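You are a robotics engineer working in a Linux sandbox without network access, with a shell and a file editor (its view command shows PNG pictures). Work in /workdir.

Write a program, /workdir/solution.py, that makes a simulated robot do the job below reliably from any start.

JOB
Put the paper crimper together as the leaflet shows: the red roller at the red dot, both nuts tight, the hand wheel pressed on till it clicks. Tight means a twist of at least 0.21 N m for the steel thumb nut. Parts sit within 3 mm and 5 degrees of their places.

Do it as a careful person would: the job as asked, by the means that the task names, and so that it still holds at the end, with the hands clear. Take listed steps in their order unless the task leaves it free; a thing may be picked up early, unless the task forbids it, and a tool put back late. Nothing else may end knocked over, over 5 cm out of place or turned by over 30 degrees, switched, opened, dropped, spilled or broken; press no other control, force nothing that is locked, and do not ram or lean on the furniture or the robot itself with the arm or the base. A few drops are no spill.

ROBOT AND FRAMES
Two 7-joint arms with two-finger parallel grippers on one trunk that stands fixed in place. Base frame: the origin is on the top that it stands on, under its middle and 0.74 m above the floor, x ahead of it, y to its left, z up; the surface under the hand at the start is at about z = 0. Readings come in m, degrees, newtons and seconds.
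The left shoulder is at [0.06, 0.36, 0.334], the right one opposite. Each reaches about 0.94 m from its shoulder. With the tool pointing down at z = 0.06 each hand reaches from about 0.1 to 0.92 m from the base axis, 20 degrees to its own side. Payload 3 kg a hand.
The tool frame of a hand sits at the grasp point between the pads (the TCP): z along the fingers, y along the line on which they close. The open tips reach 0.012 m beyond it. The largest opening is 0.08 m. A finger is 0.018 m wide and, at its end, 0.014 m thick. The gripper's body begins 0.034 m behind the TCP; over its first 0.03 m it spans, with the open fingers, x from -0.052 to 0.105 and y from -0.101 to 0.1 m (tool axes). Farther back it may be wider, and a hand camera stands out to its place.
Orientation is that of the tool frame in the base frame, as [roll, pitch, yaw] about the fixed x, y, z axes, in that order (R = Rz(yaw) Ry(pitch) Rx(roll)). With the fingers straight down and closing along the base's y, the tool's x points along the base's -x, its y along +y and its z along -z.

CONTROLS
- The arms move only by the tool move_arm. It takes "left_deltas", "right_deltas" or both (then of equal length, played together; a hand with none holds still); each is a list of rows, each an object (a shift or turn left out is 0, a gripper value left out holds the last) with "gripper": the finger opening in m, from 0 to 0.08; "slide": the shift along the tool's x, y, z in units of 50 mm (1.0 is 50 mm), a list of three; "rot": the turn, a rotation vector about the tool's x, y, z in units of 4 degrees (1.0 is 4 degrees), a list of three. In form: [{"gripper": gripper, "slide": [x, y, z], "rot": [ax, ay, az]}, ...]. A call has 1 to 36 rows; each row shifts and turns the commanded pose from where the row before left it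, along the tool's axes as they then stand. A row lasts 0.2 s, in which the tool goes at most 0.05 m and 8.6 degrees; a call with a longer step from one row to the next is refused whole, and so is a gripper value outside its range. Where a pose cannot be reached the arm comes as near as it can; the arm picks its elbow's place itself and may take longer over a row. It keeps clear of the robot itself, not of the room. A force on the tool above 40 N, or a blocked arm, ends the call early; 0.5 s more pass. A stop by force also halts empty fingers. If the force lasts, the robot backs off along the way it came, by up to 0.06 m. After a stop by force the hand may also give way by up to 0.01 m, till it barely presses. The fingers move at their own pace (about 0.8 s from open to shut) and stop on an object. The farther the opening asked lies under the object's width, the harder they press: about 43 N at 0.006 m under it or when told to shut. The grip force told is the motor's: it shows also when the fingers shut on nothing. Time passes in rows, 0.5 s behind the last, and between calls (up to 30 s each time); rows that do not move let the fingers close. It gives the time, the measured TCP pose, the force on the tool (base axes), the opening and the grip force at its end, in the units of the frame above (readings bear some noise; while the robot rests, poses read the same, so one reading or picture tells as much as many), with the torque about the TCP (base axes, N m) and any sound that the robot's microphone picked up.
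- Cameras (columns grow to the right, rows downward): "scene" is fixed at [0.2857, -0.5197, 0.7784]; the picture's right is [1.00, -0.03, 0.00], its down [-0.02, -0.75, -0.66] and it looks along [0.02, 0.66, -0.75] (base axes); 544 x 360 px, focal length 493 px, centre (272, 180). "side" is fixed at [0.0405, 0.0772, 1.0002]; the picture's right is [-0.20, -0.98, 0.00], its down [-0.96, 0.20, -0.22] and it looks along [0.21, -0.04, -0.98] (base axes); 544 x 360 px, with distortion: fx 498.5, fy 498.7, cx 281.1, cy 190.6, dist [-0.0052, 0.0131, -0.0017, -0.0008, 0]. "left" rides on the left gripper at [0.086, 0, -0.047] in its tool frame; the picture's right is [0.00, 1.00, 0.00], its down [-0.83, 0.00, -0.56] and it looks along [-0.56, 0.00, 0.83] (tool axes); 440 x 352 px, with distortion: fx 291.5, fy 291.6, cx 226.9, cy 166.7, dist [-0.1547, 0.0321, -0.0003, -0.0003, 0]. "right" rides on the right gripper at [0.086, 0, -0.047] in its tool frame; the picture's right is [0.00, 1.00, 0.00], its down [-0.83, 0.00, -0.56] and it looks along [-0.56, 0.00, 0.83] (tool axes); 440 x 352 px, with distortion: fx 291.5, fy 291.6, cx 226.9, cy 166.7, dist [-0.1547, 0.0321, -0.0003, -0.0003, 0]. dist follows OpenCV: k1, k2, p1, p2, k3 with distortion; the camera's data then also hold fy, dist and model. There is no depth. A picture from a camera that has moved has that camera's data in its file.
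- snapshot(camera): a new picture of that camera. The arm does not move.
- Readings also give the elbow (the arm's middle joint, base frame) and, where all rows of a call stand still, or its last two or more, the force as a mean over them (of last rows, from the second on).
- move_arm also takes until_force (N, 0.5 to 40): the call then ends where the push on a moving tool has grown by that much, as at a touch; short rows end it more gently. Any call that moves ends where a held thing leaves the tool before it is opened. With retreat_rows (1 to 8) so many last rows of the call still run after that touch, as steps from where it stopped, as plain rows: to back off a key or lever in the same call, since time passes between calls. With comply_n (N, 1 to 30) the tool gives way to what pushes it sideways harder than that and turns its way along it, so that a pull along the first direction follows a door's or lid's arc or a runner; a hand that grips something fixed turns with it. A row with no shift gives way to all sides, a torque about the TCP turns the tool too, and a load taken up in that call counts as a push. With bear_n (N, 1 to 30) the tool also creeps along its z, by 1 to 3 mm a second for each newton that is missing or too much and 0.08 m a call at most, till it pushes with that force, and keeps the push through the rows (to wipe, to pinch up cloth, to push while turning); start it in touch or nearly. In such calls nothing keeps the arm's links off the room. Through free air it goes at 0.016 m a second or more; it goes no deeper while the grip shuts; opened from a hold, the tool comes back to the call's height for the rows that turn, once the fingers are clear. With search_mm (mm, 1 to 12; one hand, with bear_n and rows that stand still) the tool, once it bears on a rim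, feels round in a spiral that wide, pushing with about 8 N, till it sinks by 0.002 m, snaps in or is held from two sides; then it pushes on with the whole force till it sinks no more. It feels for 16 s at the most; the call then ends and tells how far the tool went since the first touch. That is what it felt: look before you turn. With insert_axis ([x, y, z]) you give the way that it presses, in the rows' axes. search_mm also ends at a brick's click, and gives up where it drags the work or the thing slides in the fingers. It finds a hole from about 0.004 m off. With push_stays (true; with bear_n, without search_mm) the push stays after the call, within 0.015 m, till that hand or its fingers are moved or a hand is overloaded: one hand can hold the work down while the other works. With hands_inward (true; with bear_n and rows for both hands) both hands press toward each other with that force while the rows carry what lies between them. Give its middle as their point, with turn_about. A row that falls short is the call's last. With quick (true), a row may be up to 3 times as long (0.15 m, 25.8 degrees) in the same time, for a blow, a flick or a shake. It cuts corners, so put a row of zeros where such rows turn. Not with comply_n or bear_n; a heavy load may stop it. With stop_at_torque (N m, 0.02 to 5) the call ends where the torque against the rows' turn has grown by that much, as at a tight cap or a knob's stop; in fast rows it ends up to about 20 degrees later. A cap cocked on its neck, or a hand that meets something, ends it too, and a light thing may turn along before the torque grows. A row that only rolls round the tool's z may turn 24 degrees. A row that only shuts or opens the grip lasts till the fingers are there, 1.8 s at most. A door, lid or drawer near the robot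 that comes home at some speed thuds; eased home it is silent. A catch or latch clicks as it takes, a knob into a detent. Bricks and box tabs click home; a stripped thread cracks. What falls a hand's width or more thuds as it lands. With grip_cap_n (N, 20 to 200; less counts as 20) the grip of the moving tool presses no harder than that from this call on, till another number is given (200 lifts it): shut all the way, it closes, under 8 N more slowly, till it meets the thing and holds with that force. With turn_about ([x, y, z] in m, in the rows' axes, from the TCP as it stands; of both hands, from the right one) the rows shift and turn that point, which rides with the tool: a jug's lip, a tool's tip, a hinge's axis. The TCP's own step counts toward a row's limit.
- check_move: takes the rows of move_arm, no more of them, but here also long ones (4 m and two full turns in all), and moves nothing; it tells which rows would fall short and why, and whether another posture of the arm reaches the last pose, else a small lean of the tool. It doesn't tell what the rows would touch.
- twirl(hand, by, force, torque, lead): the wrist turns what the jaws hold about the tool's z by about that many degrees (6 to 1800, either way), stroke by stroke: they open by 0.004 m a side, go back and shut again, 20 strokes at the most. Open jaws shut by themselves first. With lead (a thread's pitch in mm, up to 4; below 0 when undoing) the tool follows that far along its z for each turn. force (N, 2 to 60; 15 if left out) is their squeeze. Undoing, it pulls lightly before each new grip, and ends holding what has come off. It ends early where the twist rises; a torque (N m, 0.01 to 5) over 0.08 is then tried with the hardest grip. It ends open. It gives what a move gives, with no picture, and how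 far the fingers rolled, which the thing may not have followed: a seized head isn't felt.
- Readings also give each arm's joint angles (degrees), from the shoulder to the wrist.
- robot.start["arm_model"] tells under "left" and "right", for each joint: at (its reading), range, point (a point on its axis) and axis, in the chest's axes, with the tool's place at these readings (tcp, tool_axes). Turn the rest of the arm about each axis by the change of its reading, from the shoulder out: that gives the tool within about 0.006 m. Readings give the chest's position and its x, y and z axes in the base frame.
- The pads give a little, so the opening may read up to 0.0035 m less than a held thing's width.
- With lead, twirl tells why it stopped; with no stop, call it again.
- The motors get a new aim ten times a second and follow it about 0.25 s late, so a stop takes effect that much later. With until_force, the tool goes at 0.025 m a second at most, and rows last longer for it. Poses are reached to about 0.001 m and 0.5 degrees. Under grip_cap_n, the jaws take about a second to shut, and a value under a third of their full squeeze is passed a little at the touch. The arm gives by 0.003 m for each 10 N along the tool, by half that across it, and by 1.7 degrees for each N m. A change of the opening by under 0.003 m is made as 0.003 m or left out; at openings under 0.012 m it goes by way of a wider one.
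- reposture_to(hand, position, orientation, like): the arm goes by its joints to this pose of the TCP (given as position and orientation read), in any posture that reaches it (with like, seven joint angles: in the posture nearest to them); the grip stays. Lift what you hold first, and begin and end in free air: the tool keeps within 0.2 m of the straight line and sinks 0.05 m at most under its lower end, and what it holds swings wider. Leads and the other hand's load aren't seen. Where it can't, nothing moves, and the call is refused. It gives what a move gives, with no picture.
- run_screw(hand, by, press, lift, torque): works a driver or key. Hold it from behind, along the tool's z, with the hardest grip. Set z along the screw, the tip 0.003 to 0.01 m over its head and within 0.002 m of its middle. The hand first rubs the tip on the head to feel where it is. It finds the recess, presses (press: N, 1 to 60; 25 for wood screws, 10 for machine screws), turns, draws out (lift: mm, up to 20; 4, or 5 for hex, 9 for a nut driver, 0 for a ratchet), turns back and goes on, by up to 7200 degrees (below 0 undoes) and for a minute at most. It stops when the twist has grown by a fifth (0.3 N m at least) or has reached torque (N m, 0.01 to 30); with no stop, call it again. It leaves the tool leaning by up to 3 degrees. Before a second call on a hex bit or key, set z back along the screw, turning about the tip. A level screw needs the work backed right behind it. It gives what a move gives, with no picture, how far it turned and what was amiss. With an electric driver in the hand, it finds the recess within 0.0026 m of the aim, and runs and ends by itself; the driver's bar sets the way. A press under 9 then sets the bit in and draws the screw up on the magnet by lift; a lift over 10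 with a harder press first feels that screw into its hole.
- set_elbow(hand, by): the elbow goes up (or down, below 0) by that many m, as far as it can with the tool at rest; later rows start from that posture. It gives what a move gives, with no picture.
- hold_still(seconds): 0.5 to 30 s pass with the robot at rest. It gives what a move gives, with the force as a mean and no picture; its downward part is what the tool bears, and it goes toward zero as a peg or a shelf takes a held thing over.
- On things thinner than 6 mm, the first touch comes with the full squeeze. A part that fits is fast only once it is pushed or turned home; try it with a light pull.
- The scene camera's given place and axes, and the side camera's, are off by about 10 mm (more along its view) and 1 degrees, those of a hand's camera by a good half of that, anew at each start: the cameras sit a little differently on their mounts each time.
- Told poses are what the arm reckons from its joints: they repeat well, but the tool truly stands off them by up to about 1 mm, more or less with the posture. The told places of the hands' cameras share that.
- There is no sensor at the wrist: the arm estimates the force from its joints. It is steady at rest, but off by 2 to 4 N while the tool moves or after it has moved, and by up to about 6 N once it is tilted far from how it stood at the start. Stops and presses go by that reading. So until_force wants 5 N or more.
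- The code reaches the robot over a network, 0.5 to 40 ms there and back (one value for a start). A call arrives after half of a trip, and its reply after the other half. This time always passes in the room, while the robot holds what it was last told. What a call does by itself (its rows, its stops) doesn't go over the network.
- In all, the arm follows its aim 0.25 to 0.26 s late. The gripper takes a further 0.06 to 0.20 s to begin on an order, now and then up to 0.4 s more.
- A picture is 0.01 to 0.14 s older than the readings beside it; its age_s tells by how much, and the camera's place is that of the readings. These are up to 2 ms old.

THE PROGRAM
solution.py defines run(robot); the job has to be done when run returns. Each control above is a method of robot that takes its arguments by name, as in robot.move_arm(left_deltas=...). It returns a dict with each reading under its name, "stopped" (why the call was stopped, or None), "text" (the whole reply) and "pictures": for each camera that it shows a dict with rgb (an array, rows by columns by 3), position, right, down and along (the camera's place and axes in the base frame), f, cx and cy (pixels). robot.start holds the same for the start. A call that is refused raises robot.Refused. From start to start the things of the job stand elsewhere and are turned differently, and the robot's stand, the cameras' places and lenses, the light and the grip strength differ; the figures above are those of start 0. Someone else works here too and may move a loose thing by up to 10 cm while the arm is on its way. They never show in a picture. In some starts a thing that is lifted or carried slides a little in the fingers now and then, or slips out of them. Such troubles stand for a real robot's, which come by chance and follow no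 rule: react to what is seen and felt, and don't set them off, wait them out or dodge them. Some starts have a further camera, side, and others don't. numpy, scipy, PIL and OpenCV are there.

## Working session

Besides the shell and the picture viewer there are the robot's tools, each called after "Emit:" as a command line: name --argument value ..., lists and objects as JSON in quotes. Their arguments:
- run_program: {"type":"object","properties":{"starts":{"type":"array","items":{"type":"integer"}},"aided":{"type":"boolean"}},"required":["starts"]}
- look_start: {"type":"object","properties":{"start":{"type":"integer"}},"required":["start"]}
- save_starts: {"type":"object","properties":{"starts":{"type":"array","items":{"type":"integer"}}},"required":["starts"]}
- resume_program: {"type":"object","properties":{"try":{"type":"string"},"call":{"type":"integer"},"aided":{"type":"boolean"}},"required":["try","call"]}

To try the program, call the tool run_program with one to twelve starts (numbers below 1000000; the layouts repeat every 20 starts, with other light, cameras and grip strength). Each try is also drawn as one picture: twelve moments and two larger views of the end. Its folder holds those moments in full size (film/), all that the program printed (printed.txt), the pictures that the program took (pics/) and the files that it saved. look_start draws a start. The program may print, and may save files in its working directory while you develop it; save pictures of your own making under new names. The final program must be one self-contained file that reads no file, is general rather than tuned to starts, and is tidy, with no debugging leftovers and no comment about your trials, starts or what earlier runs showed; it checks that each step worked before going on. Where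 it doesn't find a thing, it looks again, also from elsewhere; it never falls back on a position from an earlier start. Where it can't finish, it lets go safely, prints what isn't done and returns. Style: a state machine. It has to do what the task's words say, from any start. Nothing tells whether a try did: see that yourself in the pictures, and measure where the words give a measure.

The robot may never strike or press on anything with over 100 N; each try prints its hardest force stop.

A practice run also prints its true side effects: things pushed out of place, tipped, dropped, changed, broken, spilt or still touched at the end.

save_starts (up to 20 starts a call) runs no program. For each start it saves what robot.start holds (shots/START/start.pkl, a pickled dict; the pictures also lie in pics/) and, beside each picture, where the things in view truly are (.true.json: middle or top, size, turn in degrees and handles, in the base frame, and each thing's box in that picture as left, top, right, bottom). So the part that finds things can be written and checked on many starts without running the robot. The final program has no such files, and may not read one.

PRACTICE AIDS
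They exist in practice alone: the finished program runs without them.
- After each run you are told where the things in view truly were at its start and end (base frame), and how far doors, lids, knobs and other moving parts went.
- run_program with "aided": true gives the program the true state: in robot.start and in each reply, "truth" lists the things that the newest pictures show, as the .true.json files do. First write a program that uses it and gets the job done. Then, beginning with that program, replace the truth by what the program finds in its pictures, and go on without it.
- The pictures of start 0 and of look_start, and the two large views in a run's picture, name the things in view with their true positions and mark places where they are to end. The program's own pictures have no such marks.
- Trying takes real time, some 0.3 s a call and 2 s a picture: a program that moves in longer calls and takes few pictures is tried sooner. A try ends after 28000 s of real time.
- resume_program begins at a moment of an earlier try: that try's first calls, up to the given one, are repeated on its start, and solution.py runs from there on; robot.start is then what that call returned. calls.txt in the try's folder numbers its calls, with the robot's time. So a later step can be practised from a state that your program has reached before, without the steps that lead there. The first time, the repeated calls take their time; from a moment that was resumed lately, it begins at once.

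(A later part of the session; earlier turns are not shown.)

```bash
cd /workdir && cat src/75_errands* src/80_job*
```

```text
# ---------------------------------------------------------------- deciding what to do next

@dataclass
class Errand:
    """A plan with its purpose: to bring a part to a seat or, without one, to lay it down elsewhere."""

    plan: Plan
    seat: Seat = None


def seat_goals(bench, seat):
    pose = bench.seated(seat).pose.shifted(seat.slack * MM * Z)
    if seat.shape.is_round:
        return around_the_axis(pose.p)
    return [(Pose(pose.p, pose.R @ about(Z, yaw)), 0.0) for yaw in (0, 180)]


def table_goals(bench, thing, tilts):
    """The new poses on the free places of the table with one of the tilts; each of these has a cost.

    A roller stands much more safely with its shaft in a hole of a parts block.
    """
    goals, places = [], bench.free_places(thing)
    for tilt, cost in tilts:
        if thing.shape in (DRIVE, IDLER) and tilt < 3:
            for mouth in bench.free_holes(thing):
                goals += around_the_axis(mouth + (thing.shape.half - SHAFT) * Z, 0.0, 15, cost)
            cost += AWKWARD
        for (rank, place), side in itertools.product(enumerate(places), (1, -1) if tilt % 180 else (1,)):
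            if flat(place - thing.pose.p) > 0.05 or abs(tilt - thing.tilt) > 3:
                middle = resting(thing.shape, place, 0.0, tilt).pose.p
                goals += around_the_axis(middle, side * tilt, 45, cost + 0.15 * rank)
    return goals


def settled(shape, pose):
    """A part as it comes to lie when it is let go on the table in a pose."""
    tilt = angle_between(pose.axis, Z)
    if not shape.is_small:
        return Thing(shape, pose)
    return resting(shape, pose.p, 0.0, min(shape.tilts, key=lambda rest: abs(rest - tilt)), bearing(pose.axis))


def plan_seating(bench, thing, seats, arms, things, limit=DEAR):
    """The errand that brings a part straight to one of the seats among these things, or None."""
    seats = ([seat for seat in seats if bench.is_started(thing, seat)]
             or [seat for seat in seats if not set(bench.blocking(seat)) & set(things)])
    if not seats or set(bench.resting_on(thing)) & set(things):
        return None
    if not upright(thing) and (thing.shape.is_small or thing.shape is IDLER):
        return None
    holds = straight_holds(thing) if thing.shape is NUT else square_holds(thing)
    goals = Goals([goal for seat in seats for goal in seat_goals(bench, seat)])
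    plan = plan_move(thing, holds, goals, arms, bench.around(things), limit, enough=1.5)
    return plan and Errand(plan, min(seats, key=lambda seat: flat(bench.seated(seat).pose.p - plan.put.thing.p)))


def turning_tilts(thing):
    """The tilts at which to let go of a part so that it comes to lie nearer to upright, each with a cost."""
    if upright(thing) or not thing.shape.is_round:
        return []
    if not thing.shape.is_small:
        return [(0, 0.0)]
    if thing.tilt < 120:
        return [(0, 0.0), (7, 0.3), (14, 0.8), (21, 2.5)]
    return [(90, 0.0), (97, 0.2), (103, 0.8)] + ([] if thing.shape is WHEEL else [(110, 2.0)])


def outlook(bench, thing, arms, things):
    """What the next move of a part will cost: turning it, or else seating it."""
    if tilts := turning_tilts(thing):
        holds, goals = square_holds(thing), table_goals(bench, thing, tilts)
    else:
        holds = straight_holds(thing) if thing.shape is NUT else square_holds(thing)
        goals = [goal for seat in SEATS if seat.shape is thing.shape and not bench.occupant(seat)
                 for goal in seat_goals(bench, seat)]
    plan = plan_move(thing, holds, Goals(goals), dict.fromkeys(arms, 0.0), bench.around(things), enough=2.5)
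    return plan.cost if plan else DEAR


def plan_laying(bench, thing, arms, things, tries=6):
    """The errand that lays a part on a free place, as near to upright as the hand can turn it, or None.

    Of some tries, that one is taken which is cheapest together with the move after it.
    """
    if set(bench.resting_on(thing)) & set(things):
        return None
    around, as_it_lies = bench.around(things), [(0 if upright(thing) else thing.tilt, 0.0)]
    for family, tilts in ((square_holds, turning_tilts(thing)), (square_holds, as_it_lies), (rough_holds, as_it_lies)):
        holds, goals, best = family(thing), table_goals(bench, thing, tilts), (math.inf, None)
        for _ in range(tries):
            plan = plan_move(thing, holds, Goals(goals), arms, around, enough=2.5)
            if plan is None:
                break
            then = settled(thing.shape, plan.put.thing)
            cost = outlook(bench, then, arms, things) if tries > 1 else 0.0
            best = min(best, (plan.cost + cost, plan), key=lambda pair: pair[0])
            if cost < AWKWARD:
                break
            goals = [(pose, cost) for pose, cost in goals if flat(pose.p - then.pose.p) > MM
                     or not upright(then) and pose.axis[:2] @ then.pose.axis[:2] < 0.2]
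        if best[1]:
            return Errand(best[1])
    return None


def grasp_cost(bench, thing, arms, things):
    """What it costs to take a part from among these things; most of all from under one of them."""
    above = np.vstack([other.skin for other in things])
    if level_gaps(thing.skin, above[above[:, 2] > thing.top + 0.03]).min() < 1.5 * MM:
        return 2 * AWKWARD
    plan = plan_move(thing, square_holds(thing), None, dict.fromkeys(arms, 0.0), bench.around(things), 2 * AWKWARD, 2.0)
    return plan.cost if plan else 2 * AWKWARD


def later_trouble(bench, thing, seats, arms):
    """What it will cost to take a part once these seats are filled, if that is more than it does now."""
    if level_gaps(thing.skin, bench.base.skin).min() > 0.11:
        return 0.0
    standing = bench.others(*bench.loose())
    later = grasp_cost(bench, thing, arms, standing + [bench.seated(seat) for seat in seats])
    return later if later > AWKWARD / 2 and grasp_cost(bench, thing, arms, standing) < later - 1 else 0.0


def plan_clearing(bench, places, is_freed, arms, *spared):
    """The errand that lays aside a loose part near the places without which is_freed holds, or None."""
    def distance(other):
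        return level_gaps(other.skin, np.array(places)).min()

    near = sorted((other for other in bench.loose() if other not in spared and distance(other) < 0.15), key=distance)
    if not near or not is_freed(bench.others(*spared, *near)):
        return None
    culprits = (other for other in near if is_freed(bench.others(*spared, other)))
    return first(plan_laying(bench, other, arms, bench.others(other)) for other in itertools.chain(culprits, near))


def plan_rescue(bench, thing, arms):
    """The errand that lays a part aside or, where that cannot be done yet, one that is in its way."""
    return (plan_laying(bench, thing, arms, bench.others(thing))
            or plan_clearing(bench, [thing.pose.p],
                             lambda things: plan_laying(bench, thing, arms, things, 1), arms, thing))


def first(results):
    return next(filter(None, results), None)


def next_errand(bench, seats, arms):
    """What brings the present step on, or None. Parts that the step would shut in are taken out first."""
    parts = bench.loose(seats[0].shape)
    errand = first(plan_rescue(bench, thing, arms) for thing in bench.loose()
                   if thing not in parts and later_trouble(bench, thing, seats, arms) > AWKWARD)
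    if errand:
        return errand
    urgency, limit = dict.fromkeys(parts, 0.0), math.inf
    if len(parts) > len(seats):
        urgency = {thing: later_trouble(bench, thing, SEATS[:7], arms) + 5 * (thing.foot > 5 * MM) for thing in parts}
    for thing in sorted(parts, key=lambda part: -urgency[part]):
        if better := plan_seating(bench, thing, seats, arms, bench.others(thing), min(DEAR, limit + urgency[thing])):
            errand, limit = better, better.plan.cost - urgency[thing] - 1.0
    places = [bench.seated(seat).pose.p for seat in seats]
    return (errand
            or first(plan_clearing(bench, [thing.pose.p, *places],
                                   lambda things: plan_seating(bench, thing, seats, arms, things), arms, thing)
                     for thing in parts)
            or first(plan_rescue(bench, thing, arms) for thing in sorted(parts, key=lambda part: part.tilt)))


def viewpoints(bench, thing, arm, count=3):
    """Stances from which the arm's camera sees the thing from near and from different sides."""
    around, others, points = bench.around(), bench.others(thing), thing.skin[::5]
    options = []
    for yaw in range(0, 360, 30):
        tools = [Pose(thing.pose.p * (1, 1, 0) + (thing.top + rise) * Z - 0.2 * rise * heading(yaw), tool_axes(yaw))
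                 for rise in (0.08, 0.12, 0.17)]
        candidates = [Candidate(thing.pose, thing.pose.inverse() @ tool, arm.opening, around,
                                rank / 2 + 8 * behind(points, tool.place(CAMERA), others, thing).mean())
                      for rank, tool in enumerate(tools)
                      if min(around.hand_gap(tool), around.finger_gap(tool, arm.opening)) > 0.015]
        options += filter(None, [best_stance(arm, sorted(candidates, key=lambda option: option.cost), 8.0)])
    chosen = []
    for stance in sorted(options, key=lambda stance: stance.cost):
        if all(stance.tool.apart(other.tool)[1] > 80 for other in chosen):
            chosen.append(stance)
    return sorted(chosen[:count], key=lambda stance: stance.q[6])


# ---------------------------------------------------------------- the job

PATIENCE = 8            # setbacks or detours in a row after which the job is given up
SEATED = 2 * MM         # how far over its seat a part may rest
TOUCH = 7               # N
TIGHT = 0.21            # N m
THREAD = 1.25 * MM      # the pitch of the studs


class Job:
    """A state machine: each state is a method that does one thing and gives the next state."""

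    def __init__(self, robot):
        self.troubles = (Setback, robot.Refused, ValueError, cv2.error)
        self.left, self.right = Arm(robot, "left"), Arm(robot, "right")
        self.left.twin, self.right.twin = self.right, self.left
        self.arm = self.right
        self.bench = Bench()
        self.errand = None
        self.suspect = None
        self.held = None
        self.hold = None
        self.setbacks = 0
        self.detours = 0
        self.searches = 0
        self.pulls = 0
        self.firm = 0
        self.doubts = {}

    def run(self):
        state = self.begin
        while state:
            try:
                state = state()
            except self.troubles as trouble:
                print(f"{state.__name__}: {trouble}")
                self.setbacks += 1
                state = self.recover if self.setbacks <= PATIENCE else self.give_up

    # -- helpers

    @property
    def plan(self):
        return self.errand.plan

    def arms(self):
        """What it costs to use each arm."""
        return {self.arm: 0.0, self.arm.twin: 1.5}

    def park(self, arm):
        if np.abs(arm.q - arm.parked).max() > 3:
            travel(arm, arm.chain.forward(arm.parked)[0], arm.parked, self.bench.around())

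    def use(self, arm):
        self.park(arm.twin)
        self.arm = arm

    def make_round(self, arm):
        """Pictures of the whole bench."""
        self.use(arm)
        swivel, stops = ROUNDS[arm.name]
        height, pitch = GAZES[self.searches % len(GAZES)]
        poses = [Pose(np.array([x, y, height]), tool_axes(yaw, pitch)) for x, y, yaw in stops]
        travel(arm, poses[0], arm.chain.posture(poses[0], swivel), self.bench.around())
        arm.grip(0.08)
        views = []
        for pose in poses:
            arm.feel(pose, 0.045)
            views.append(arm.look())
        return views

    def look_closely(self, thing):
        """Pictures of a thing from several sides."""
        stops = viewpoints(self.bench, thing, self.arm)
        if len(stops) < 2 and len(other := viewpoints(self.bench, thing, self.arm.twin)) > len(stops):
            self.use(self.arm.twin)
            stops = other
        views = []
        for stance in stops:
            travel(self.arm, stance.tool, stance.q, self.bench.around())
            descend(self.arm, stance, 0.0)
            views.append(self.arm.look())
        return views

    def still_holding(self):
        return abs(self.arm.opening - self.hold.width) < self.hold.play

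    def held_now(self):
        """The held part where it is now."""
        if not self.still_holding():
            raise Setback(f"the {self.held.shape.name} is not in the hand")
        self.held.pose = self.arm.tool @ self.hold.pose
        return self.held

    def tool_for(self, pose):
        """The hand's pose that has the held part at this pose, its foot exactly so even if the hand leans."""
        tool = pose @ self.hold.pose.inverse()
        foot = self.hold.pose.place(-self.held.shape.half * Z)
        return tool.shifted((self.arm.aim.R - self.arm.tool.R) @ foot)

    def let_go(self):
        """Opens the fingers and rises off the part, which is a thing on the bench again."""
        thing, self.held = self.held_now(), None
        self.bench.things.append(thing)
        self.arm.grip(self.plan.put.opening)
        return thing

    def is_down(self):
        """Whether the held part is as low as its seat lets it go, allowing for a slide in the fingers."""
        thing = self.held_now()
        over = thing.pose.p[2] - self.plan.put.thing.p[2] - (SEATED if thing.shape.half < 0.03 else 4 * SEATED)
        if 0 < over < 0.012:
            drop = sag(thing, self.arm.look())
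            if drop > 1.5 * MM:
                self.hold.pose = self.hold.pose.shifted(-drop * self.arm.tool.R[2])
                over -= drop
        return over < 0

    def to_nut(self, roll=0.0):
        """Brings the open jaws round the nut that is on its stud."""
        R = self.plan.put.tool.R
        self.arm.move(Pose(self.plan.thing.pose.p - R @ self.hold.pose.p, R @ about(Z, roll)))

    def twists(self):
        """Turns the nut on in small steps with the hardest grip, and gives the twist after each as felt in letting go.

        The pads carry most on the nut's flats, so the steps sweep over some of these.
        """
        arm = self.arm
        self.to_nut(-35)
        for _ in range(10):
            arm.grip(0.0)
            arm.roll(7, 3.6)
            strained = arm.moment
            arm.grip(self.plan.put.opening)
            yield (strained - arm.moment)[2]

    def clicked(self):
        return any(word in self.arm.heard for word in ("snap", "click"))

    def back_off(self, thing):
        self.arm.rise(max(0.045, thing.top + 0.03 - self.arm.tool.p[2]))

    def fastening(self):
        """The state that follows when the held part stands on its seat."""
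        return {NUT: self.screw, WHEEL: self.press}.get(self.errand.seat.shape, self.release)

    # -- finding out

    def begin(self):
        """Gets to know the bench and the cameras."""
        views = self.make_round(self.left) + self.make_round(self.right)
        if not self.bench.learn(views):
            self.searches += 1
            raise Setback("the crimper's base is not found")
        self.bench.complete(views)
        self.bench.clutter = find_clutter(views, self.bench.things)
        return self.choose

    def survey(self):
        """Looks over the bench again: first with the arm at work, and with the other if a part is still missing."""
        self.searches += 1
        bench, views = self.bench, []
        for arm in (self.arm, self.arm.twin):
            views += self.make_round(arm)
            bench.check(views)
            bench.check_crimper(views)
            bench.complete(views)
            if not any(map(bench.missing, KIT)):
                break
        return self.choose

    def inspect(self):
        """Finds out from near how a doubtful part lies, and whether it is one at all."""
        thing, bench = self.suspect, self.bench
        views = self.look_closely(thing)
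        found = find_parts(views, thing.shape, bench.others(thing), 1, thing) if views else [thing]
        if not found or views and found[0].score < (SUSPECTED + BELIEVED) / 2:
            bench.refute([thing])
            raise Setback(f"no {thing.shape.name} shows where one was expected")
        bench.things = [*bench.others(thing), replace(found[0], inspected=True)]
        return self.choose

    def choose(self):
        """Decides which part goes where next."""
        seats = self.bench.open_seats()
        if not seats:
            return self.finish
        if seats[0].shape is DRIVE and not self.bench.dot_seen:
            raise Setback("the red dot is not found")
        if not self.bench.loose(seats[0].shape):
            self.bench.refuted.clear()
            raise Setback(f"no {seats[0].shape.name} is found")
        self.errand = next_errand(self.bench, seats, self.arms())
        if self.errand is None:
            self.bench.refute([part for part in self.bench.loose(seats[0].shape) if not part.inspected])
            self.left.failed, self.right.failed = [], []
            raise Setback(f"there is no way to bring the {seats[0].label} to its place")
        thing = self.plan.thing
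        doubtful = thing.score < (SURE if thing.shape.is_small else BELIEVED + 0.04) or not upright(thing)
        if thing.shape.is_round and doubtful and not thing.inspected:
            self.suspect = thing
            return self.inspect
        self.detours += self.errand.seat is None
        return self.approach if self.detours <= 2 * PATIENCE else self.give_up

    # -- fetching a part

    def approach(self):
        """Brings the open hand over the part, and makes sure that all still lies as it did."""
        arm, thing, pick, bench = self.plan.arm, self.plan.thing, self.plan.pick, self.bench
        self.use(arm)
        travel(arm, pick.tool, pick.q, bench.around())
        arm.grip(pick.opening)
        if gone := bench.check([arm.look()]):
            raise Setback(f"the {gone[0].shape.name} is no longer where it was")
        descend(arm, pick, max(0.045, thing.top + 0.03 - pick.tool.p[2]))
        view, before = arm.look(), thing.pose
        if gone := bench.check([view]):
            raise Setback(f"the {gone[0].shape.name} is no longer where it was")
        fit([thing], [on_floor(2 * MM)], [view], bench.things)
        distance, angle = before.apart(thing.pose)
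        if distance > 3 * MM or angle > 8:
            self.detours += 1
            return self.choose
        change = thing.pose @ before.inverse()
        pick.tool, pick.thing = change @ pick.tool, change @ pick.thing
        return self.grasp

    def grasp(self):
        """Shuts the fingers on the part and lifts it, unless it only needs fastening."""
        arm, thing, pick, hold = self.arm, self.plan.thing, self.plan.pick, self.plan.hold
        arm.move(pick.tool.shifted(max(8 * MM, thing.top + 0.015 - pick.tool.p[2]) * Z), 0.015)
        if arm.feel(pick.tool, 3 * MM, until_force=10) and arm.tool.apart(pick.tool)[0] > 2.5 * MM:
            arm.failed.append(pick.tool)
            raise Setback(f"the fingers met something beside the {thing.shape.name}")
        measured = arm.tool.inverse() @ pick.thing
        arm.grip(0.0)
        if abs(arm.opening - hold.width) > hold.play:
            thing.inspected, thing.score = False, 0.0
            raise Setback(f"the fingers did not get the {thing.shape.name}")
        # The pads centre the part and square it to themselves; in their plane it stays as it was.
        lean = rotvec_of(measured.R @ hold.pose.R.T)[1]
        place = np.array([measured.p[0], hold.pose.p[1], measured.p[2]])
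        self.hold = replace(hold, pose=Pose(place, turn(lean * Y) @ hold.pose.R), width=arm.opening)
        self.held, arm.heard = thing, ""
        self.bench.things.remove(thing)
        if self.errand.seat and self.bench.is_started(thing, self.errand.seat):
            self.plan.put = pick
            return self.fastening()
        arm.rise(0.024)
        return self.carry

    def carry(self):
        """Takes the part to above where it is to go."""
        put = self.plan.put
        travel(self.arm, put.tool, put.q, self.bench.around(), self.hold.pose.place(self.held_now().shape.skin))
        self.held_now()
        return self.insert if self.errand.seat else self.lay

    def lay(self):
        """Sets the part down on the table, or in a hole of a parts block."""
        arm, put = self.arm, self.plan.put
        descend(arm, put, 0.015 if self.held.shape.is_small else 0.01 + SHAFT)
        arm.feel(self.tool_for(put.thing).shifted(-3 * MM * Z), 2 * MM, until_force=TOUCH - 1)
        thing = self.let_go()
        self.back_off(thing)
        thing.inspected, thing.score = False, 0.0
        if thing.foot < 5 * MM:
            thing.pose = settled(thing.shape, thing.pose).pose
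        self.suspect = thing
        return self.inspect

    # -- putting it in its place

    def insert(self):
        """Lowers the part into its seat, and feels round for it where it rests too high."""
        arm, put, seat = self.arm, self.plan.put, self.errand.seat
        part = self.bench.seated(seat)
        self.doubts.pop(seat, None)
        standing = np.vstack([thing.skin for thing in self.bench.things if thing.fixed and thing.shape is not LEAFLET])
        entry = standing[level_gaps(standing, part.skin) < 3 * MM, 2].max() - part.foot - seat.slack * MM
        descend(arm, put, entry + 0.025)
        arm.move(self.tool_for(put.thing).shifted((entry + 0.012) * Z), 0.008)
        goal = self.tool_for(put.thing)
        for reach in (0, 4, 7, 11):
            if reach:
                arm.play([{}, {}], bear_n=10, search_mm=reach, insert_axis=(-arm.tool.R[2]).tolist())
                goal = arm.aim.shifted((put.thing.p - self.held_now().pose.p) * Z)
            if not reach or not self.is_down():
                arm.feel(goal.shifted(-6 * MM * Z), (2 if entry < 0.04 else 4) * MM, until_force=TOUCH)
            if self.is_down():
                return self.fastening()
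        raise Setback(f"the {seat.label} does not go in")

    def screw(self):
        """Runs the nut down its stud till it resists or must be down."""
        arm, nut = self.arm, self.plan.thing
        if self.held:
            self.let_go()
            self.firm = self.pulls = 0
        way = (nut.pose.p - self.bench.seated(self.errand.seat).pose.p)[2]
        turns, stopped = arm.twirl(2.0 if way > THREAD else 1.0, THREAD, 1.4 * TIGHT, self.plan.put.opening)
        nut.pose = nut.pose.shifted(-np.clip(way, 0.0, turns * THREAD) * Z)
        self.to_nut()
        return self.tighten if stopped or way < THREAD else self.screw

    def tighten(self):
        """Pulls at the nut till it has twice stood more than the twist that counts as tight."""
        twists = []
        for twist in self.twists():
            twists.append(twist)
            self.firm += twist > 1.2 * TIGHT
            if self.firm == 2:
                break
        self.pulls += 1
        if self.firm < 2 and self.pulls < PATIENCE:
            return self.screw if np.mean(twists) < TIGHT / 3 else self.tighten
        if self.firm < 2:
            self.doubts[self.errand.seat] = "a thumb nut slipped in the fingers before it stood the twist asked for"
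        self.back_off(self.plan.thing)
        return self.verify

    def press(self):
        """Presses the hand wheel on till it clicks, if need be with the fingertips."""
        arm = self.arm
        for force in (20, 28):
            if not self.clicked():
                arm.feel(arm.aim.shifted(-0.016 * Z), 1.5 * MM, until_force=force)
        thing = self.let_go()
        self.back_off(thing)
        if not self.clicked():
            arm.grip(0.0)
            top = Pose(thing.pose.p + (thing.shape.half + 0.012) * Z, swing(arm.aim.axis, -Z) @ arm.aim.R)
            arm.move(top.shifted(0.01 * Z))
            arm.feel(top.shifted(-0.016 * Z), 1.5 * MM, until_force=33)
            self.back_off(thing)
        if not self.clicked():
            self.doubts[self.errand.seat] = "the hand wheel was pressed hard, but no click was heard"
        return self.verify

    def release(self):
        self.back_off(self.let_go())
        return self.verify

    def verify(self):
        """Looks whether the part sits in its place."""
        thing, seat, bench = self.plan.thing, self.errand.seat, self.bench
        part, views = bench.seated(seat), [self.arm.look()]
        thing.pose = part.pose
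        if seating(thing, views, bench.things) < SUSPECTED:
            views += self.look_closely(thing)
        bench.things.remove(thing)
        if seating(part, views, bench.things) < SUSPECTED:
            raise Setback(f"the {seat.label} is not in its place")
        bench.things.append(part)
        bench.look_for_dot(views)
        print(f"{seat.label}: in place")
        self.setbacks = self.detours = 0
        return self.choose

    # -- when something goes wrong, and at the end

    def recover(self):
        """Frees the hand, laying aside what it holds, and has the bench looked at again."""
        arm, bench = self.arm, self.bench
        if self.held and self.still_holding():
            thing, pick = self.held_now(), self.plan.pick
            if flat(arm.tool.p - pick.tool.p) < 0.01 and arm.tool.apart(pick.tool)[1] < 3 and not arm.shuns(pick.tool):
                arm.failed.append(pick.tool)
                self.errand = Errand(replace(self.plan, put=pick))
                return self.lay
            tilt = angle_between(pick.thing.axis, Z) if thing.shape.is_round else 0.0
            put = first(best_stance(arm, Goals(goals).candidates(self.hold, bench.around()))
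                        for goals in (table_goals(bench, thing, [(tilt, 0.0)]), [(pick.thing, 0.0)]))
            if put is None:
                return self.give_up
            self.errand = Errand(replace(self.plan, put=put))
            return self.carry
        self.held = None
        if arm.tool.p[2] < TRAVEL_LEVEL:
            arm.grip(max(arm.opening, self.plan.pick.opening if self.errand else 0.0))
            arm.feel(arm.aim.shifted(0.04 * Z), 5 * MM, until_force=BUMP)
        return self.survey if bench.base else self.begin

    def give_up(self):
        """Sets down what is in the hand, as softly as can be."""
        arm = self.arm
        try:
            if self.held and self.still_holding():
                arm.feel(arm.aim.shifted(-self.held_now().foot * Z), 4 * MM, until_force=TOUCH)
                self.back_off(self.let_go())
        except self.troubles as trouble:
            print(f"give_up: {trouble}")
        return self.finish

    def finish(self):
        """Takes the hands away and tells how the job stands."""
        for arm in (self.arm, self.arm.twin):
            try:
                self.park(arm)
            except self.troubles as trouble:
                print(f"finish: {trouble}")
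        missing = [seat.label for seat in SEATS if not (self.bench.base and self.bench.occupant(seat))]
        print(f"Not done: {', '.join(missing)}." if missing else "The crimper is put together.")
        for doubt in self.doubts.values():
            print(f"Not confirmed: {doubt}.")
        return None


def run(robot):
    Job(robot).run()
```

```bash
cd /workdir && cat lg.sh; cat drops.py; cat dev.py
```

```text
#!/bin/sh
# short log of a run
grep -v "^\[[0-9]*s c[0-9]*\]      " runs/$1/log.txt | grep -v "\] \(choose\|approach\|grasp\|carry\|insert\|release\|verify\|recover\|lay\)$" | sed 's/  */ /g; s/\[ /[/g; s/ t0 / /g; s/\([0-9]\)\. /\1 /g; s/\.\]/]/g' | cut -c1-${2:-170}

LIMIT=2500
DROP={'rng':None,'left':3}
_carry=Job.carry
def carry(self):
    if DROP['rng'] is None:
        DROP['rng']=np.random.default_rng(int(np.asarray(self.arm.robot.start['pictures']['scene']['rgb']).astype(np.int64).sum()))
    rng=DROP['rng']; arm=self.arm; put=self.plan.put
    if DROP['left'] and rng.random()<(0.3 if self.held.shape is not BUSH else 0.17):
        DROP['left']-=1; u=rng.random(); load=self.hold.pose.place(self.held_now().shape.skin)
        if u<0.55:
            climb(arm,self.bench.around(),load); goal=arm.aim.toward(raised(arm.aim,load,TRAVEL_LEVEL),rng.uniform(0.05,0.8)); arm.glide(goal)
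        elif u<0.8:
            travel(arm,put.tool,put.q,self.bench.around(),load); arm.glide(arm.aim.shifted(-rng.uniform(0,0.03)*Z))
        else:
            t=rng.uniform(.2,.8); q=arm.q+t*(put.q-arm.q); mid=arm.aim.toward(put.tool,t); q=arm.chain.reach(q,mid)
            if q is not None: travel(arm,mid,q,self.bench.around(),load)
        log('  DROPPED',self.held.shape.name,arm.tool.p*1e3,'%.2f'%u); arm.grip(min(0.08,arm.opening+0.008)); arm.grip(0.0)
    return _carry(self)
Job.carry=carry
_sw=Arm.swing_to
def swing_to(self,q,goal=None):
    r=_sw(self,q,goal)
    if r and np.abs(self.q-q).max()>12: log('  POSTURE OFF',self.q-q)
    return r
Arm.swing_to=swing_to


# ================================================================ development hooks
import pickle, time, os, traceback
np.set_printoptions(precision=1, suppress=True, linewidth=200)
LOG=open('log.txt','w'); T0=time.time(); VIEWS=[]; CUR={'state':'','truth':None,'n':0}
def log(*a): print(f'[{time.time()-T0:.0f}s c{CUR["n"]}]',*a,file=LOG,flush=True)
TN={BUSH:'brass bush',NUT:'steel thumb nut',WHEEL:'hand wheel',SLEEVE:'spacer sleeve',DRIVE:'drive roller',IDLER:'idle roller',PLATE:'bearing plate',BLOCK:'parts block'}
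def desc(t): return f"{t.shape.name}{t.pose.p*1e3} t{t.tilt:.0f} s{t.score:.2f}"
def true_of(t):
    c=[x for x in (CUR['truth'] or []) if x['name']==TN.get(t.shape)]
    return min(c,key=lambda x:np.linalg.norm(x['centre']-t.pose.p)) if c else None
LIMIT=1200; P0=time.process_time()
def watch():
    if time.process_time()-P0>LIMIT: log('WATCHDOG'); raise RuntimeError('watchdog')
_plan_move=plan_move
def plan_move(*a,**k):
    watch(); return _plan_move(*a,**k)
class Spy:
    def __init__(s,r): s.r=r; s.start=r.start; s.Refused=r.Refused
    def __getattr__(s,n):
        def f(**k):
            CUR['n']+=1; watch()
            try: r=getattr(s.r,n)(**k)
            except s.r.Refused as e: log('   REFUSED',n,e); raise
            if n=='snapshot': CUR['truth']=r.get('truth'); CUR['pic']=r['pictures'][k['camera']]
            elif n=='check_move':
                if any('fall short' in q for q in r): log('   check',r['text'][:200])
            else:
                h=k.get('hand') or ('left' if 'left_deltas' in k else 'right')
                o={a:b for a,b in k.items() if a in('until_force','search_mm','stop_at_torque','torque')}
                log('    ',n[:5],h[0],np.array(r[h+'_position'])*1e3,'w%.1f'%(r[h+'_gripper_width']*1e3),'F',r[h+'_force'],o or '',(r.get('stopped') or '')[:110].replace('stopped in ',''),r.get('heard') or '',r.get('fingers rolled') or '')
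            return r
        return f
_look=Arm.look
def look(self):
    v=_look(self); j=CUR['job']
    VIEWS.append(dict(tag=CUR['state'],truth=CUR['truth'],hand=self.name,pic=dict(CUR['pic'],rgb=np.asarray(CUR['pic']['rgb'],np.uint8)),p=self.tool.p,R=self.tool.R,w=self.opening,q=self.q,n=CUR['n'],
        err=self.mount.error,grey=self.mount.grey,things=[(t.shape.name,t.pose.p,t.pose.R,t.fixed) for t in j.bench.things],
        held=j.held and (j.held.shape.name,j.hold.pose.p,j.hold.pose.R)))
    return v
Arm.look=look
_check=Bench.check
def check(self,views):
    before={t:t.pose for t in self.things}; g=_check(self,views)
    for t in g:
        x=true_of(t); log('  GONE',desc(t),x and (x['centre'],x['tilt']))
    return g
Bench.check=check
def snap_state(j):
    b=j.bench
    return dict(things=[(t.shape.name,t.pose.p,t.pose.R,t.fixed,t.score,t.inspected) for t in b.things],clutter=b.clutter,walls=b.walls,dot=b.dot_seen,arm=j.arm.name,n=CUR['n'],
      mounts={a.name:(a.mount.error,a.mount.grey) for a in (j.left,j.right)},failed={a.name:[(p.p,p.R) for p in a.failed] for a in (j.left,j.right)})
STATES=[]; COUNT={}
def wrap_state(name):
    f=getattr(Job,name)
    def g(self):
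        CUR['state']=name; CUR['job']=self; log(name); t=time.time()
        if name=='choose': STATES.append(snap_state(self))
        if name==globals().get('STOP_AT'): return None
        COUNT[name]=COUNT.get(name,0)+1
        if globals().get('FAULTS',{}).get(name)==COUNT[name]:
            if name=='press': self.back_off(self.let_go())
            log('  INJECTED'); raise Setback('injected')
        try: r=f(self)
        except Setback as e: log('  SETBACK',e); raise
        if name in('begin','survey','inspect'):
            log('  walls',self.bench.walls*1e3,'dot',self.bench.dot_seen,'base',self.bench.base.pose.p*1e3,'%.1f'%bearing(self.bench.base.pose.R[:,0]),'; '.join(desc(t) for t in self.bench.loose()))
        if name=='choose' and r!=self.finish:
            p=self.plan; yp=lambda s:f"yaw{bearing(np.cross(Z,s.tool.R[:,1])*-1):.0f} pit{math.degrees(math.asin(np.clip(-s.tool.R[2,0],-1,1))):.0f} o{s.opening*1e3:.0f} c{s.cost:.1f}"
            log(f"  PLAN {time.time()-t:.0f}s",p.arm.name,desc(p.thing),'->',self.errand.seat and (self.errand.seat.label,self.errand.seat.x) or f"table{p.put.thing.p*1e3} t{angle_between(p.put.thing.axis,Z):.0f}",f"cost {p.cost:.1f} hold",p.hold.pose.p*1e3,'|',yp(p.pick),'|',yp(p.put))
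        if name=='approach' and (x:=true_of(self.plan.thing)): log('  err',(self.plan.thing.pose.p-x['centre'])*1e3)
        if name=='carry' and globals().get('SLID'):
            v=self.arm.look(); x=true_of(self.held)
            if x: log('  slid',(x['centre']-self.held.pose.p)@self.arm.tool.R*1e3,'tilt',x['tilt'],'%.1f'%self.held.tilt)
        if name=='insert' and self.held: log('  over seat',(self.held.pose.p-self.plan.put.thing.p)*1e3)
        if name=='verify' and (x:=true_of(self.plan.thing)): log('  true seat',(x['centre']-self.plan.thing.pose.p)*1e3,x['tilt'])
        return r
    g.__name__=name; setattr(Job,name,g)
for n in 'begin survey inspect choose approach grasp carry lay insert screw tighten press release verify recover give_up finish'.split(): wrap_state(n)
_seating=seating
def seating(thing,views,others):
    r=_seating(thing,views,others)
    if CUR['state']!='survey' or (r<.3)==(thing in others): log('  seating %.2f'%r,desc(thing),len(views))
    return r
_tw=Job.twists
def twists(self):
    for r in _tw(self): log('  twist %.2f'%r); yield r
Job.twists=twists
_sag=sag
def sag(t,v):
    r=_sag(t,v); x=true_of(t); log('  sag %.1f'%(r*1e3),x and (x['centre']-t.pose.p)*1e3); return r
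SHAPES={s.name:s for s in (BASE,PLATE,BLOCK,LEAFLET,BUSH,NUT,WHEEL,SLEEVE,DRIVE,IDLER,PEG)}
def restore(j,st):
    b=j.bench; b.things=[Thing(SHAPES[n],Pose(p,R),f,s,i) for n,p,R,f,s,i in st['things']]; b.base=b.things[0]
    b.clutter,b.walls,b.dot_seen=st['clutter'],st['walls'],st['dot']; j.arm=getattr(j,st['arm'])
    b.backdrop=Surroundings([t for t in b.things if t.shape is LEAFLET][0].skin,b.walls)
    for a in (j.left,j.right):
        a.mount.correct(st['mounts'][a.name][0]); a.mount.grey=st['mounts'][a.name][1]; a.failed=[Pose(*x) for x in st['failed'][a.name]]
def run(robot):
    import builtins; out=[]
    global print
    try:
        if globals().get('RESUME'):
            st=[s for s in pickle.load(open(f'/workdir/runs/{RESUME[0]}/states.pkl','rb')) if s['n']==RESUME[1]][0]
            s0=pickle.load(open('/workdir/shots/0/start.pkl','rb')); robot.start=dict(s0,**robot.hold_still(seconds=0.5)); CUR['n']=RESUME[1]+1
            j=Job(Spy(robot)); restore(j,st); j.begin=j.choose
        else: j=Job(Spy(robot))
        j.run()
    finally:
        pickle.dump(VIEWS,open('views.pkl','wb')); pickle.dump(STATES,open('states.pkl','wb')); log('END cpu %.0f'%(time.process_time()-P0))
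```

```bash
cd /workdir && ./lg.sh 047_start95 330 | head -80
```

```text
[0s c0] begin
[657s c34] walls [757.4 582 ] dot True base [408.4 124.6 9 ] 90.0 plate[226.5 12.1 5 ] s0.63; red roller[569.1 -33.3 15 ] t90 s0.54; sleeve[376.9 361.3 66 ] s0.79; sleeve[468.4 -85.4 66 ] s0.76; hand wheel[478.1 157.8 13.5] s0.57; idle roller[391.3 301.1 61 ] s0.53; bush[335.4 -71.1 8 ] s0.70; bush[494.3 242.3 8 ] s0.63; bush[27
[670s c34] PLAN 13s right bush[276.4 8 18 ] s0.58 -> ('lower bush', -15.5) cost 2.6 hold [0 0 14] | yaw-0 pit-0 o35 c0.1 | yaw70 pit-0 o35 c1.4
[683s c40] err [0.1 0.1 0 ]
[689s c47] DROPPED bush [315.3 38.1 197.2] 0.97
[690s c49] SETBACK the bush is not in the hand
[690s c49] survey
[721s c69] walls [757.4 582 ] dot True base [408.4 124.6 9 ] 90.0 plate[226.6 12.3 5 ] s0.63; red roller[569.1 -33.3 15 ] t90 s0.54; sleeve[377.2 361.9 66 ] s0.79; sleeve[468.7 -85.5 66 ] s0.76; hand wheel[477.8 158.1 13.5] s0.57; idle roller[391.6 301.8 61 ] s0.53; bush[335.5 -71.2 8 ] s0.70; bush[494.4 243 8 ] s0.63; bush[183.
[738s c69] PLAN 17s right bush[335.5 -71.2 8 ] s0.70 -> ('lower bush', -15.5) cost 2.6 hold [0 0 14] | yaw-0 pit-0 o35 c0.1 | yaw70 pit-0 o35 c1.4
[746s c75] err [0.3 -0 0 ]
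[759s c86] over seat [-0 0.5 0 ]
[761s c89] seating 0.71 bush[408.5 109.1 19 ] s0.70 1
[761s c89] seating 0.71 bush[408.5 109.1 19 ] s1.00 1
[761s c89] true seat [-0.5 -0.1 0 ] 0
[770s c89] PLAN 9s right bush[494.4 243 8 ] s0.63 -> ('lower bush', 15.5) cost 3.4 hold [0 0 14] | yaw-0 pit-0 o35 c0.0 | yaw-120 pit-0 o35 c2.2
[776s c97] err [0.5 -0 0 ]
[791s c109] sag 0.5 [0.9 0.8 0.1]
[795s c110] over seat [-0.6 -0.3 0.1]
[798s c113] seating 0.66 bush[408.4 140.1 19 ] s0.63 1
[798s c113] seating 0.66 bush[408.4 140.1 19 ] s1.00 1
[798s c113] true seat [-0.4 -0.1 0 ] 0
[818s c113] PLAN 20s right red roller[569.1 -33.3 15 ] t90 s0.54 -> table[570 -140 15] t90 cost 6.3 hold [-2.9 0 5.7] | yaw-177 pit-24 o44 c2.9 | yaw-0 pit-24 o44 c0.7
[818s c113] inspect
[857s c131] walls [757.4 582 ] dot True base [408.4 124.6 9 ] 90.0 plate[226.6 12.3 5 ] s0.63; sleeve[377.2 361.9 66 ] s0.79; sleeve[468.7 -85.5 66 ] s0.76; hand wheel[477.8 158.1 13.5] s0.57; idle roller[391.6 301.8 61 ] s0.53; bush[183.9 80 8 ] t180 s0.49; nut[480.4 63.9 9 ] s0.57; nut[204.6 224.9 9 ] s0.50; bush[316 37.8 8 ] 
[866s c131] PLAN 9s right red roller[569.4 -33 15 ] t90 s0.55 -> table[570 -140 15] t90 cost 6.8 hold [-2.9 0 5.7] | yaw-176 pit-24 o44 c3.4 | yaw-0 pit-24 o44 c0.7
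[876s c139] err [0.1 -0 0 ]
[891s c152] inspect
[957s c170] walls [757.4 582 ] dot True base [408.4 124.6 9 ] 90.0 plate[226.6 12.3 5 ] s0.63; sleeve[377.2 361.9 66 ] s0.79; sleeve[468.7 -85.5 66 ] s0.76; hand wheel[477.8 158.1 13.5] s0.57; idle roller[391.6 301.8 61 ] s0.53; bush[183.9 80 8 ] t180 s0.49; nut[480.4 63.9 9 ] s0.57; nut[204.6 224.9 9 ] s0.50; bush[316 37.8 8 ] 
[967s c170] PLAN 11s right red roller[570.3 -139.7 15 ] t90 s0.53 -> ('red roller', -15.5) cost 5.5 hold [-18.8 0 5.6] | yaw1 pit8 o44 c0.5 | yaw-170 pit-82 o38 c3.8
[976s c178] err [0.7 0 0 ]
[991s c191] over seat [0.7 0.7 -0.6]
[993s c194] seating 0.38 red roller[408.5 109.1 69 ] s0.53 1
[993s c194] seating 0.38 red roller[408.5 109.1 69 ] s1.00 1
[993s c194] true seat [0.5 0.9 0 ] 0
[995s c194] PLAN 2s right idle roller[391.6 301.8 61 ] s0.53 -> ('idle roller', 15.5) cost 0.4 hold [0 0 49] | yaw-0 pit-0 o22 c0.2 | yaw70 pit-0 o22 c0.0
[1001s c203] err [-0.4 -0.3 0 ]
[1009s c212] DROPPED idle roller [408.9 140 270.8] 0.68
[1010s c214] SETBACK the idle roller is not in the hand
[1010s c214] survey
[1024s c234] seating 0.13 bush[408.4 140.1 19 ] s1.00 5
[1109s c248] seating 0.12 bush[408.4 140.1 19 ] s1.00 7
[1185s c248] walls [757.4 582 ] dot True base [408.4 124.6 9 ] 90.0 plate[226.4 12.1 5 ] s0.63; sleeve[376.8 361.2 66 ] s0.79; sleeve[468.5 -85.4 66 ] s0.76; hand wheel[479.2 158.5 13.5] s0.57; bush[183.9 79.9 8 ] t180 s0.49; nut[480.3 63.6 9 ] s0.57; nut[204.4 224.4 9 ] s0.50; bush[315.9 37.6 8 ] s0.60; bush[385.1 135.9 28.4] t
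[1215s c248] PLAN 29s left bush[315.9 37.6 8 ] s0.60 -> table[570 -140 8] cost 0.7 hold [0 0 6.5] | yaw-120 pit-0 o35 c0.0 | yaw-0 pit-0 o35 c0.4
[1226s c254] err [0.5 -1.6 0 ]
[1238s c266] inspect
[1251s c284] walls [757.4 582 ] dot True base [408.4 124.6 9 ] 90.0 plate[226.4 12.1 5 ] s0.63; sleeve[376.8 361.2 66 ] s0.79; sleeve[468.5 -85.4 66 ] s0.76; hand wheel[479.2 158.5 13.5] s0.57; bush[183.9 79.9 8 ] t180 s0.49; nut[480.3 63.6 9 ] s0.57; nut[204.4 224.4 9 ] s0.50; bush[385.1 135.9 28.4] t90 s0.44; bush[569.4 -141.1
[1269s c284] PLAN 17s left bush[569.4 -141.1 8 ] s0.64 -> table[570 -50 8] cost 0.3 hold [0 0 6.5] | yaw-0 pit-0 o35 c0.0 | yaw-135 pit-0 o35 c0.1
[1275s c292] err [1.4 -0.4 0 ]
[1288s c304] inspect
[1301s c321] walls [757.4 582 ] dot True base [408.4 124.6 9 ] 90.0 plate[226.4 12.1 5 ] s0.63; sleeve[376.8 361.2 66 ] s0.79; sleeve[468.5 -85.4 66 ] s0.76; hand wheel[479.2 158.5 13.5] s0.57; bush[183.9 79.9 8 ] t180 s0.49; nut[480.3 63.6 9 ] s0.57; nut[204.4 224.4 9 ] s0.50; bush[385.1 135.9 28.4] t90 s0.44; bush[571.1 -50.3 
[1347s c321] PLAN 45s left bush[571.1 -50.3 8 ] s0.62 -> table[570 -140 8] cost 0.3 hold [0 0 6.5] | yaw-150 pit-0 o35 c0.0 | yaw-0 pit-0 o35 c0.1
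[1356s c329] err [-0.1 -1 0 ]
[1372s c341] inspect
[1384s c359] walls [757.4 582 ] dot True base [408.4 124.6 9 ] 90.0 plate[226.4 12.1 5 ] s0.63; sleeve[376.8 361.2 66 ] s0.79; sleeve[468.5 -85.4 66 ] s0.76; hand wheel[479.2 158.5 13.5] s0.57; bush[183.9 79.9 8 ] t180 s0.49; nut[480.3 63.6 9 ] s0.57; nut[204.4 224.4 9 ] s0.50; bush[385.1 135.9 28.4] t90 s0.44; bush[569.2 -141.3
[1396s c359] PLAN 12s left bush[569.2 -141.3 8 ] s0.63 -> table[570 -50 8] cost 0.3 hold [0 0 6.5] | yaw-0 pit-0 o35 c0.0 | yaw-135 pit-0 o35 c0.1
[1402s c367] err [1.3 -0.4 0 ]
[1406s c373] DROPPED bush [570.2 -140.6 123.4] 0.05
[1407s c375] SETBACK the bush is not in the hand
[1408s c377] survey
[1519s c413] walls [757.4 582 ] dot True base [408.4 124.6 9 ] 90.0 plate[226.5 12.2 5 ] s0.63; sleeve[377.1 361.3 66 ] s0.79; sleeve[468.2 -85.5 66 ] s0.76; hand wheel[479 158.5 13.5] s0.57; bush[183.3 79.9 8 ] t180 s0.49; nut[480 63.6 9 ] s0.57; nut[204.3 224.5 9 ] s0.50; bush[385.2 135.8 28.4] t90 s0.44; idle roller[432.9 150
[1524s c413] PLAN 5s right bush[569 -140.6 8 ] s0.56 -> table[570 -50 8] cost 0.3 hold [0 0 6.5] | yaw-0 pit-0 o35 c0.0 | yaw45 pit-0 o35 c0.1
[1536s c419] err [0.6 -0.4 0 ]
[1550s c431] inspect
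[1562s c449] walls [757.4 582 ] dot True base [408.4 124.6 9 ] 90.0 plate[226.5 12.2 5 ] s0.63; sleeve[377.1 361.3 66 ] s0.79; sleeve[468.2 -85.5 66 ] s0.76; hand wheel[479 158.5 13.5] s0.57; bush[183.3 79.9 8 ] t180 s0.49; nut[480 63.6 9 ] s0.57; nut[204.3 224.5 9 ] s0.50; bush[385.2 135.8 28.4] t90 s0.44; idle roller[432.9 150
[1571s c449] PLAN 9s right bush[570.5 -49.7 8 ] s0.71 -> table[570 -140 8] cost 0.3 hold [0 0 6.5] | yaw40 pit-0 o35 c0.0 | yaw-0 pit-0 o35 c0.1
[1577s c457] err [0.4 0.2 0 ]
[1588s c469] inspect
[1599s c487] walls [757.4 582 ] dot True base [408.4 124.6 9 ] 90.0 plate[226.5 12.2 5 ] s0.63; sleeve[377.1 361.3 66 ] s0.79; sleeve[468.2 -85.5 66 ] s0.76; hand wheel[479 158.5 13.5] s0.57; bush[183.3 79.9 8 ] t180 s0.49; nut[480 63.6 9 ] s0.57; nut[204.3 224.5 9 ] s0.50; bush[385.2 135.8 28.4] t90 s0.44; idle roller[432.9 150
[1604s c487] PLAN 5s right bush[570.5 -139.8 8 ] s0.72 -> table[570 -50 8] cost 0.3 hold [0 0 6.5] | yaw-0 pit-0 o35 c0.0 | yaw45 pit-0 o35 c0.1
[1609s c495] err [0.5 0.1 0 ]
[1620s c507] inspect
[1631s c525] walls [757.4 582 ] dot True base [408.4 124.6 9 ] 90.0 plate[226.5 12.2 5 ] s0.63; sleeve[377.1 361.3 66 ] s0.79; sleeve[468.2 -85.5 66 ] s0.76; hand wheel[479 158.5 13.5] s0.57; bush[183.3 79.9 8 ] t180 s0.49; nut[480 63.6 9 ] s0.57; nut[204.3 224.5 9 ] s0.50; bush[385.2 135.8 28.4] t90 s0.44; idle roller[432.9 150
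[1641s c525] PLAN 10s right bush[570.8 -50.2 8 ] s0.73 -> table[570 -140 8] cost 0.3 hold [0 0 6.5] | yaw40 pit-0 o35 c0.0 | yaw-0 pit-0 o35 c0.1
[1648s c533] err [0.5 -0.1 0 ]
[1659s c545] inspect
[1670s c563] walls [757.4 582 ] dot True base [408.4 124.6 9 ] 90.0 plate[226.5 12.2 5 ] s0.63; sleeve[377.1 361.3 66 ] s0.79; sleeve[468.2 -85.5 66 ] s0.76; hand wheel[479 158.5 13.5] s0.57; bush[183.3 79.9 8 ] t180 s0.49; nut[480 63.6 9 ] s0.57; nut[204.3 224.5 9 ] s0.50; bush[385.2 135.8 28.4] t90 s0.44; idle roller[432.9 150
[1676s c563] PLAN 6s right bush[570.9 -139.8 8 ] s0.74 -> table[570 -50 8] cost 0.3 hold [0 0 6.5] | yaw-0 pit-0 o35 c0.0 | yaw45 pit-0 o35 c0.1
[1682s c571] err [1.1 0.5 -0 ]
[1692s c583] inspect
[1703s c601] walls [757.4 582 ] dot True base [408.4 124.6 9 ] 90.0 plate[226.5 12.2 5 ] s0.63; sleeve[377.1 361.3 66 ] s0.79; sleeve[468.2 -85.5 66 ] s0.76; hand wheel[479 158.5 13.5] s0.57; bush[183.3 79.9 8 ] t180 s0.49; nut[480 63.6 9 ] s0.57; nut[204.3 224.5 9 ] s0.50; bush[385.2 135.8 28.4] t90 s0.44; idle roller[432.9 150
```

```bash
cd /workdir && grep -H "POSTURE OFF\|REFUSED" runs/047*/log.txt | cut -c1-220
```

```text
runs/047_start60/log.txt:[633s c69]   POSTURE OFF [-12.6   0.1  12.5  -0.1  -0.9   0.    0.7]
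runs/047_start61/log.txt:[601s c35]    REFUSED reposture_to it found no way there; nothing moved
runs/047_start61/log.txt:[602s c37]    REFUSED reposture_to it found no way there; nothing moved
runs/047_start61/log.txt:[603s c39]    REFUSED reposture_to it found no way there; nothing moved
runs/047_start61/log.txt:[604s c41]    REFUSED reposture_to it found no way there; nothing moved
runs/047_start61/log.txt:[604s c43]    REFUSED reposture_to it found no way there; nothing moved
runs/047_start61/log.txt:[1313s c441]    REFUSED reposture_to it found no way there; nothing moved
runs/047_start61/log.txt:[1313s c442]    REFUSED reposture_to it found no way there; nothing moved
runs/047_start62/log.txt:[623s c182]   POSTURE OFF [ 12.8   0.2 -12.8  -0.2   1.2   0.4  -1. ]
runs/047_start63/log.txt:[809s c228]    REFUSED reposture_to it found no way there; nothing moved
runs/047_start63/log.txt:[809s c229]    REFUSED reposture_to it found no way there; nothing moved
runs/047_start65/log.txt:[1006s c327]   POSTURE OFF [-20.7  -0.1  20.7   0.1   0.1  -0.1   0.1]
runs/047_start67/log.txt:[1615s c564]   POSTURE OFF [-12.5   0.   12.3   0.1  -1.1   0.    0.6]
runs/047_start67/log.txt:[1618s c570]   POSTURE OFF [-12.9   0.1  12.8  -0.1  -0.6   0.1   0.7]
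runs/047_start67/log.txt:[1622s c576]   POSTURE OFF [-15.8  -0.1  15.9   0.1   0.1  -0.   -0. ]
runs/047_start67/log.txt:[1657s c604]   POSTURE OFF [-22.1  -0.2  22.2   0.3  -1.7  -0.4   1.2]
runs/047_start67/log.txt:[1775s c730]   POSTURE OFF [-16.2  -0.   16.2  -0.2   0.4   0.3   0. ]
runs/047_start67/log.txt:[2104s c968]   POSTURE OFF [-13.2   0.1  13.3   0.    0.1  -0.1  -0.2]
runs/047_start67/log.txt:[2107s c974]   POSTURE OFF [-18.5  -0.1  18.6   0.1   0.6   0.   -0.4]
runs/047_start67/log.txt:[2113s c980]   POSTURE OFF [-19.7   0.   19.7  -0.1  -0.6   0.2   0.4]
runs/047_start71/log.txt:[754s c294]   POSTURE OFF [ 13.7  -0.  -13.6  -0.1   1.2   0.2  -0.6]
runs/047_start71/log.txt:[890s c375]   POSTURE OFF [-14.1  -0.1  14.1   0.1   0.4  -0.1  -0.3]
runs/047_start71/log.txt:[894s c381]   POSTURE OFF [-18.4   0.1  18.4  -0.1  -0.3   0.1   0.3]
runs/047_start86/log.txt:[1318s c461]   POSTURE OFF [-15.9   0.   15.9  -0.1  -0.2   0.2   0.3]
runs/047_start86/log.txt:[1327s c473]    REFUSED reposture_to it found no way there; nothing moved
runs/047_start86/log.txt:[1329s c475]    REFUSED reposture_to it found no way there; nothing moved
runs/047_start90/log.txt:[1448s c583]   POSTURE OFF [-48.1   0.   48.1  -0.   -0.8  -0.    0.6]
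```

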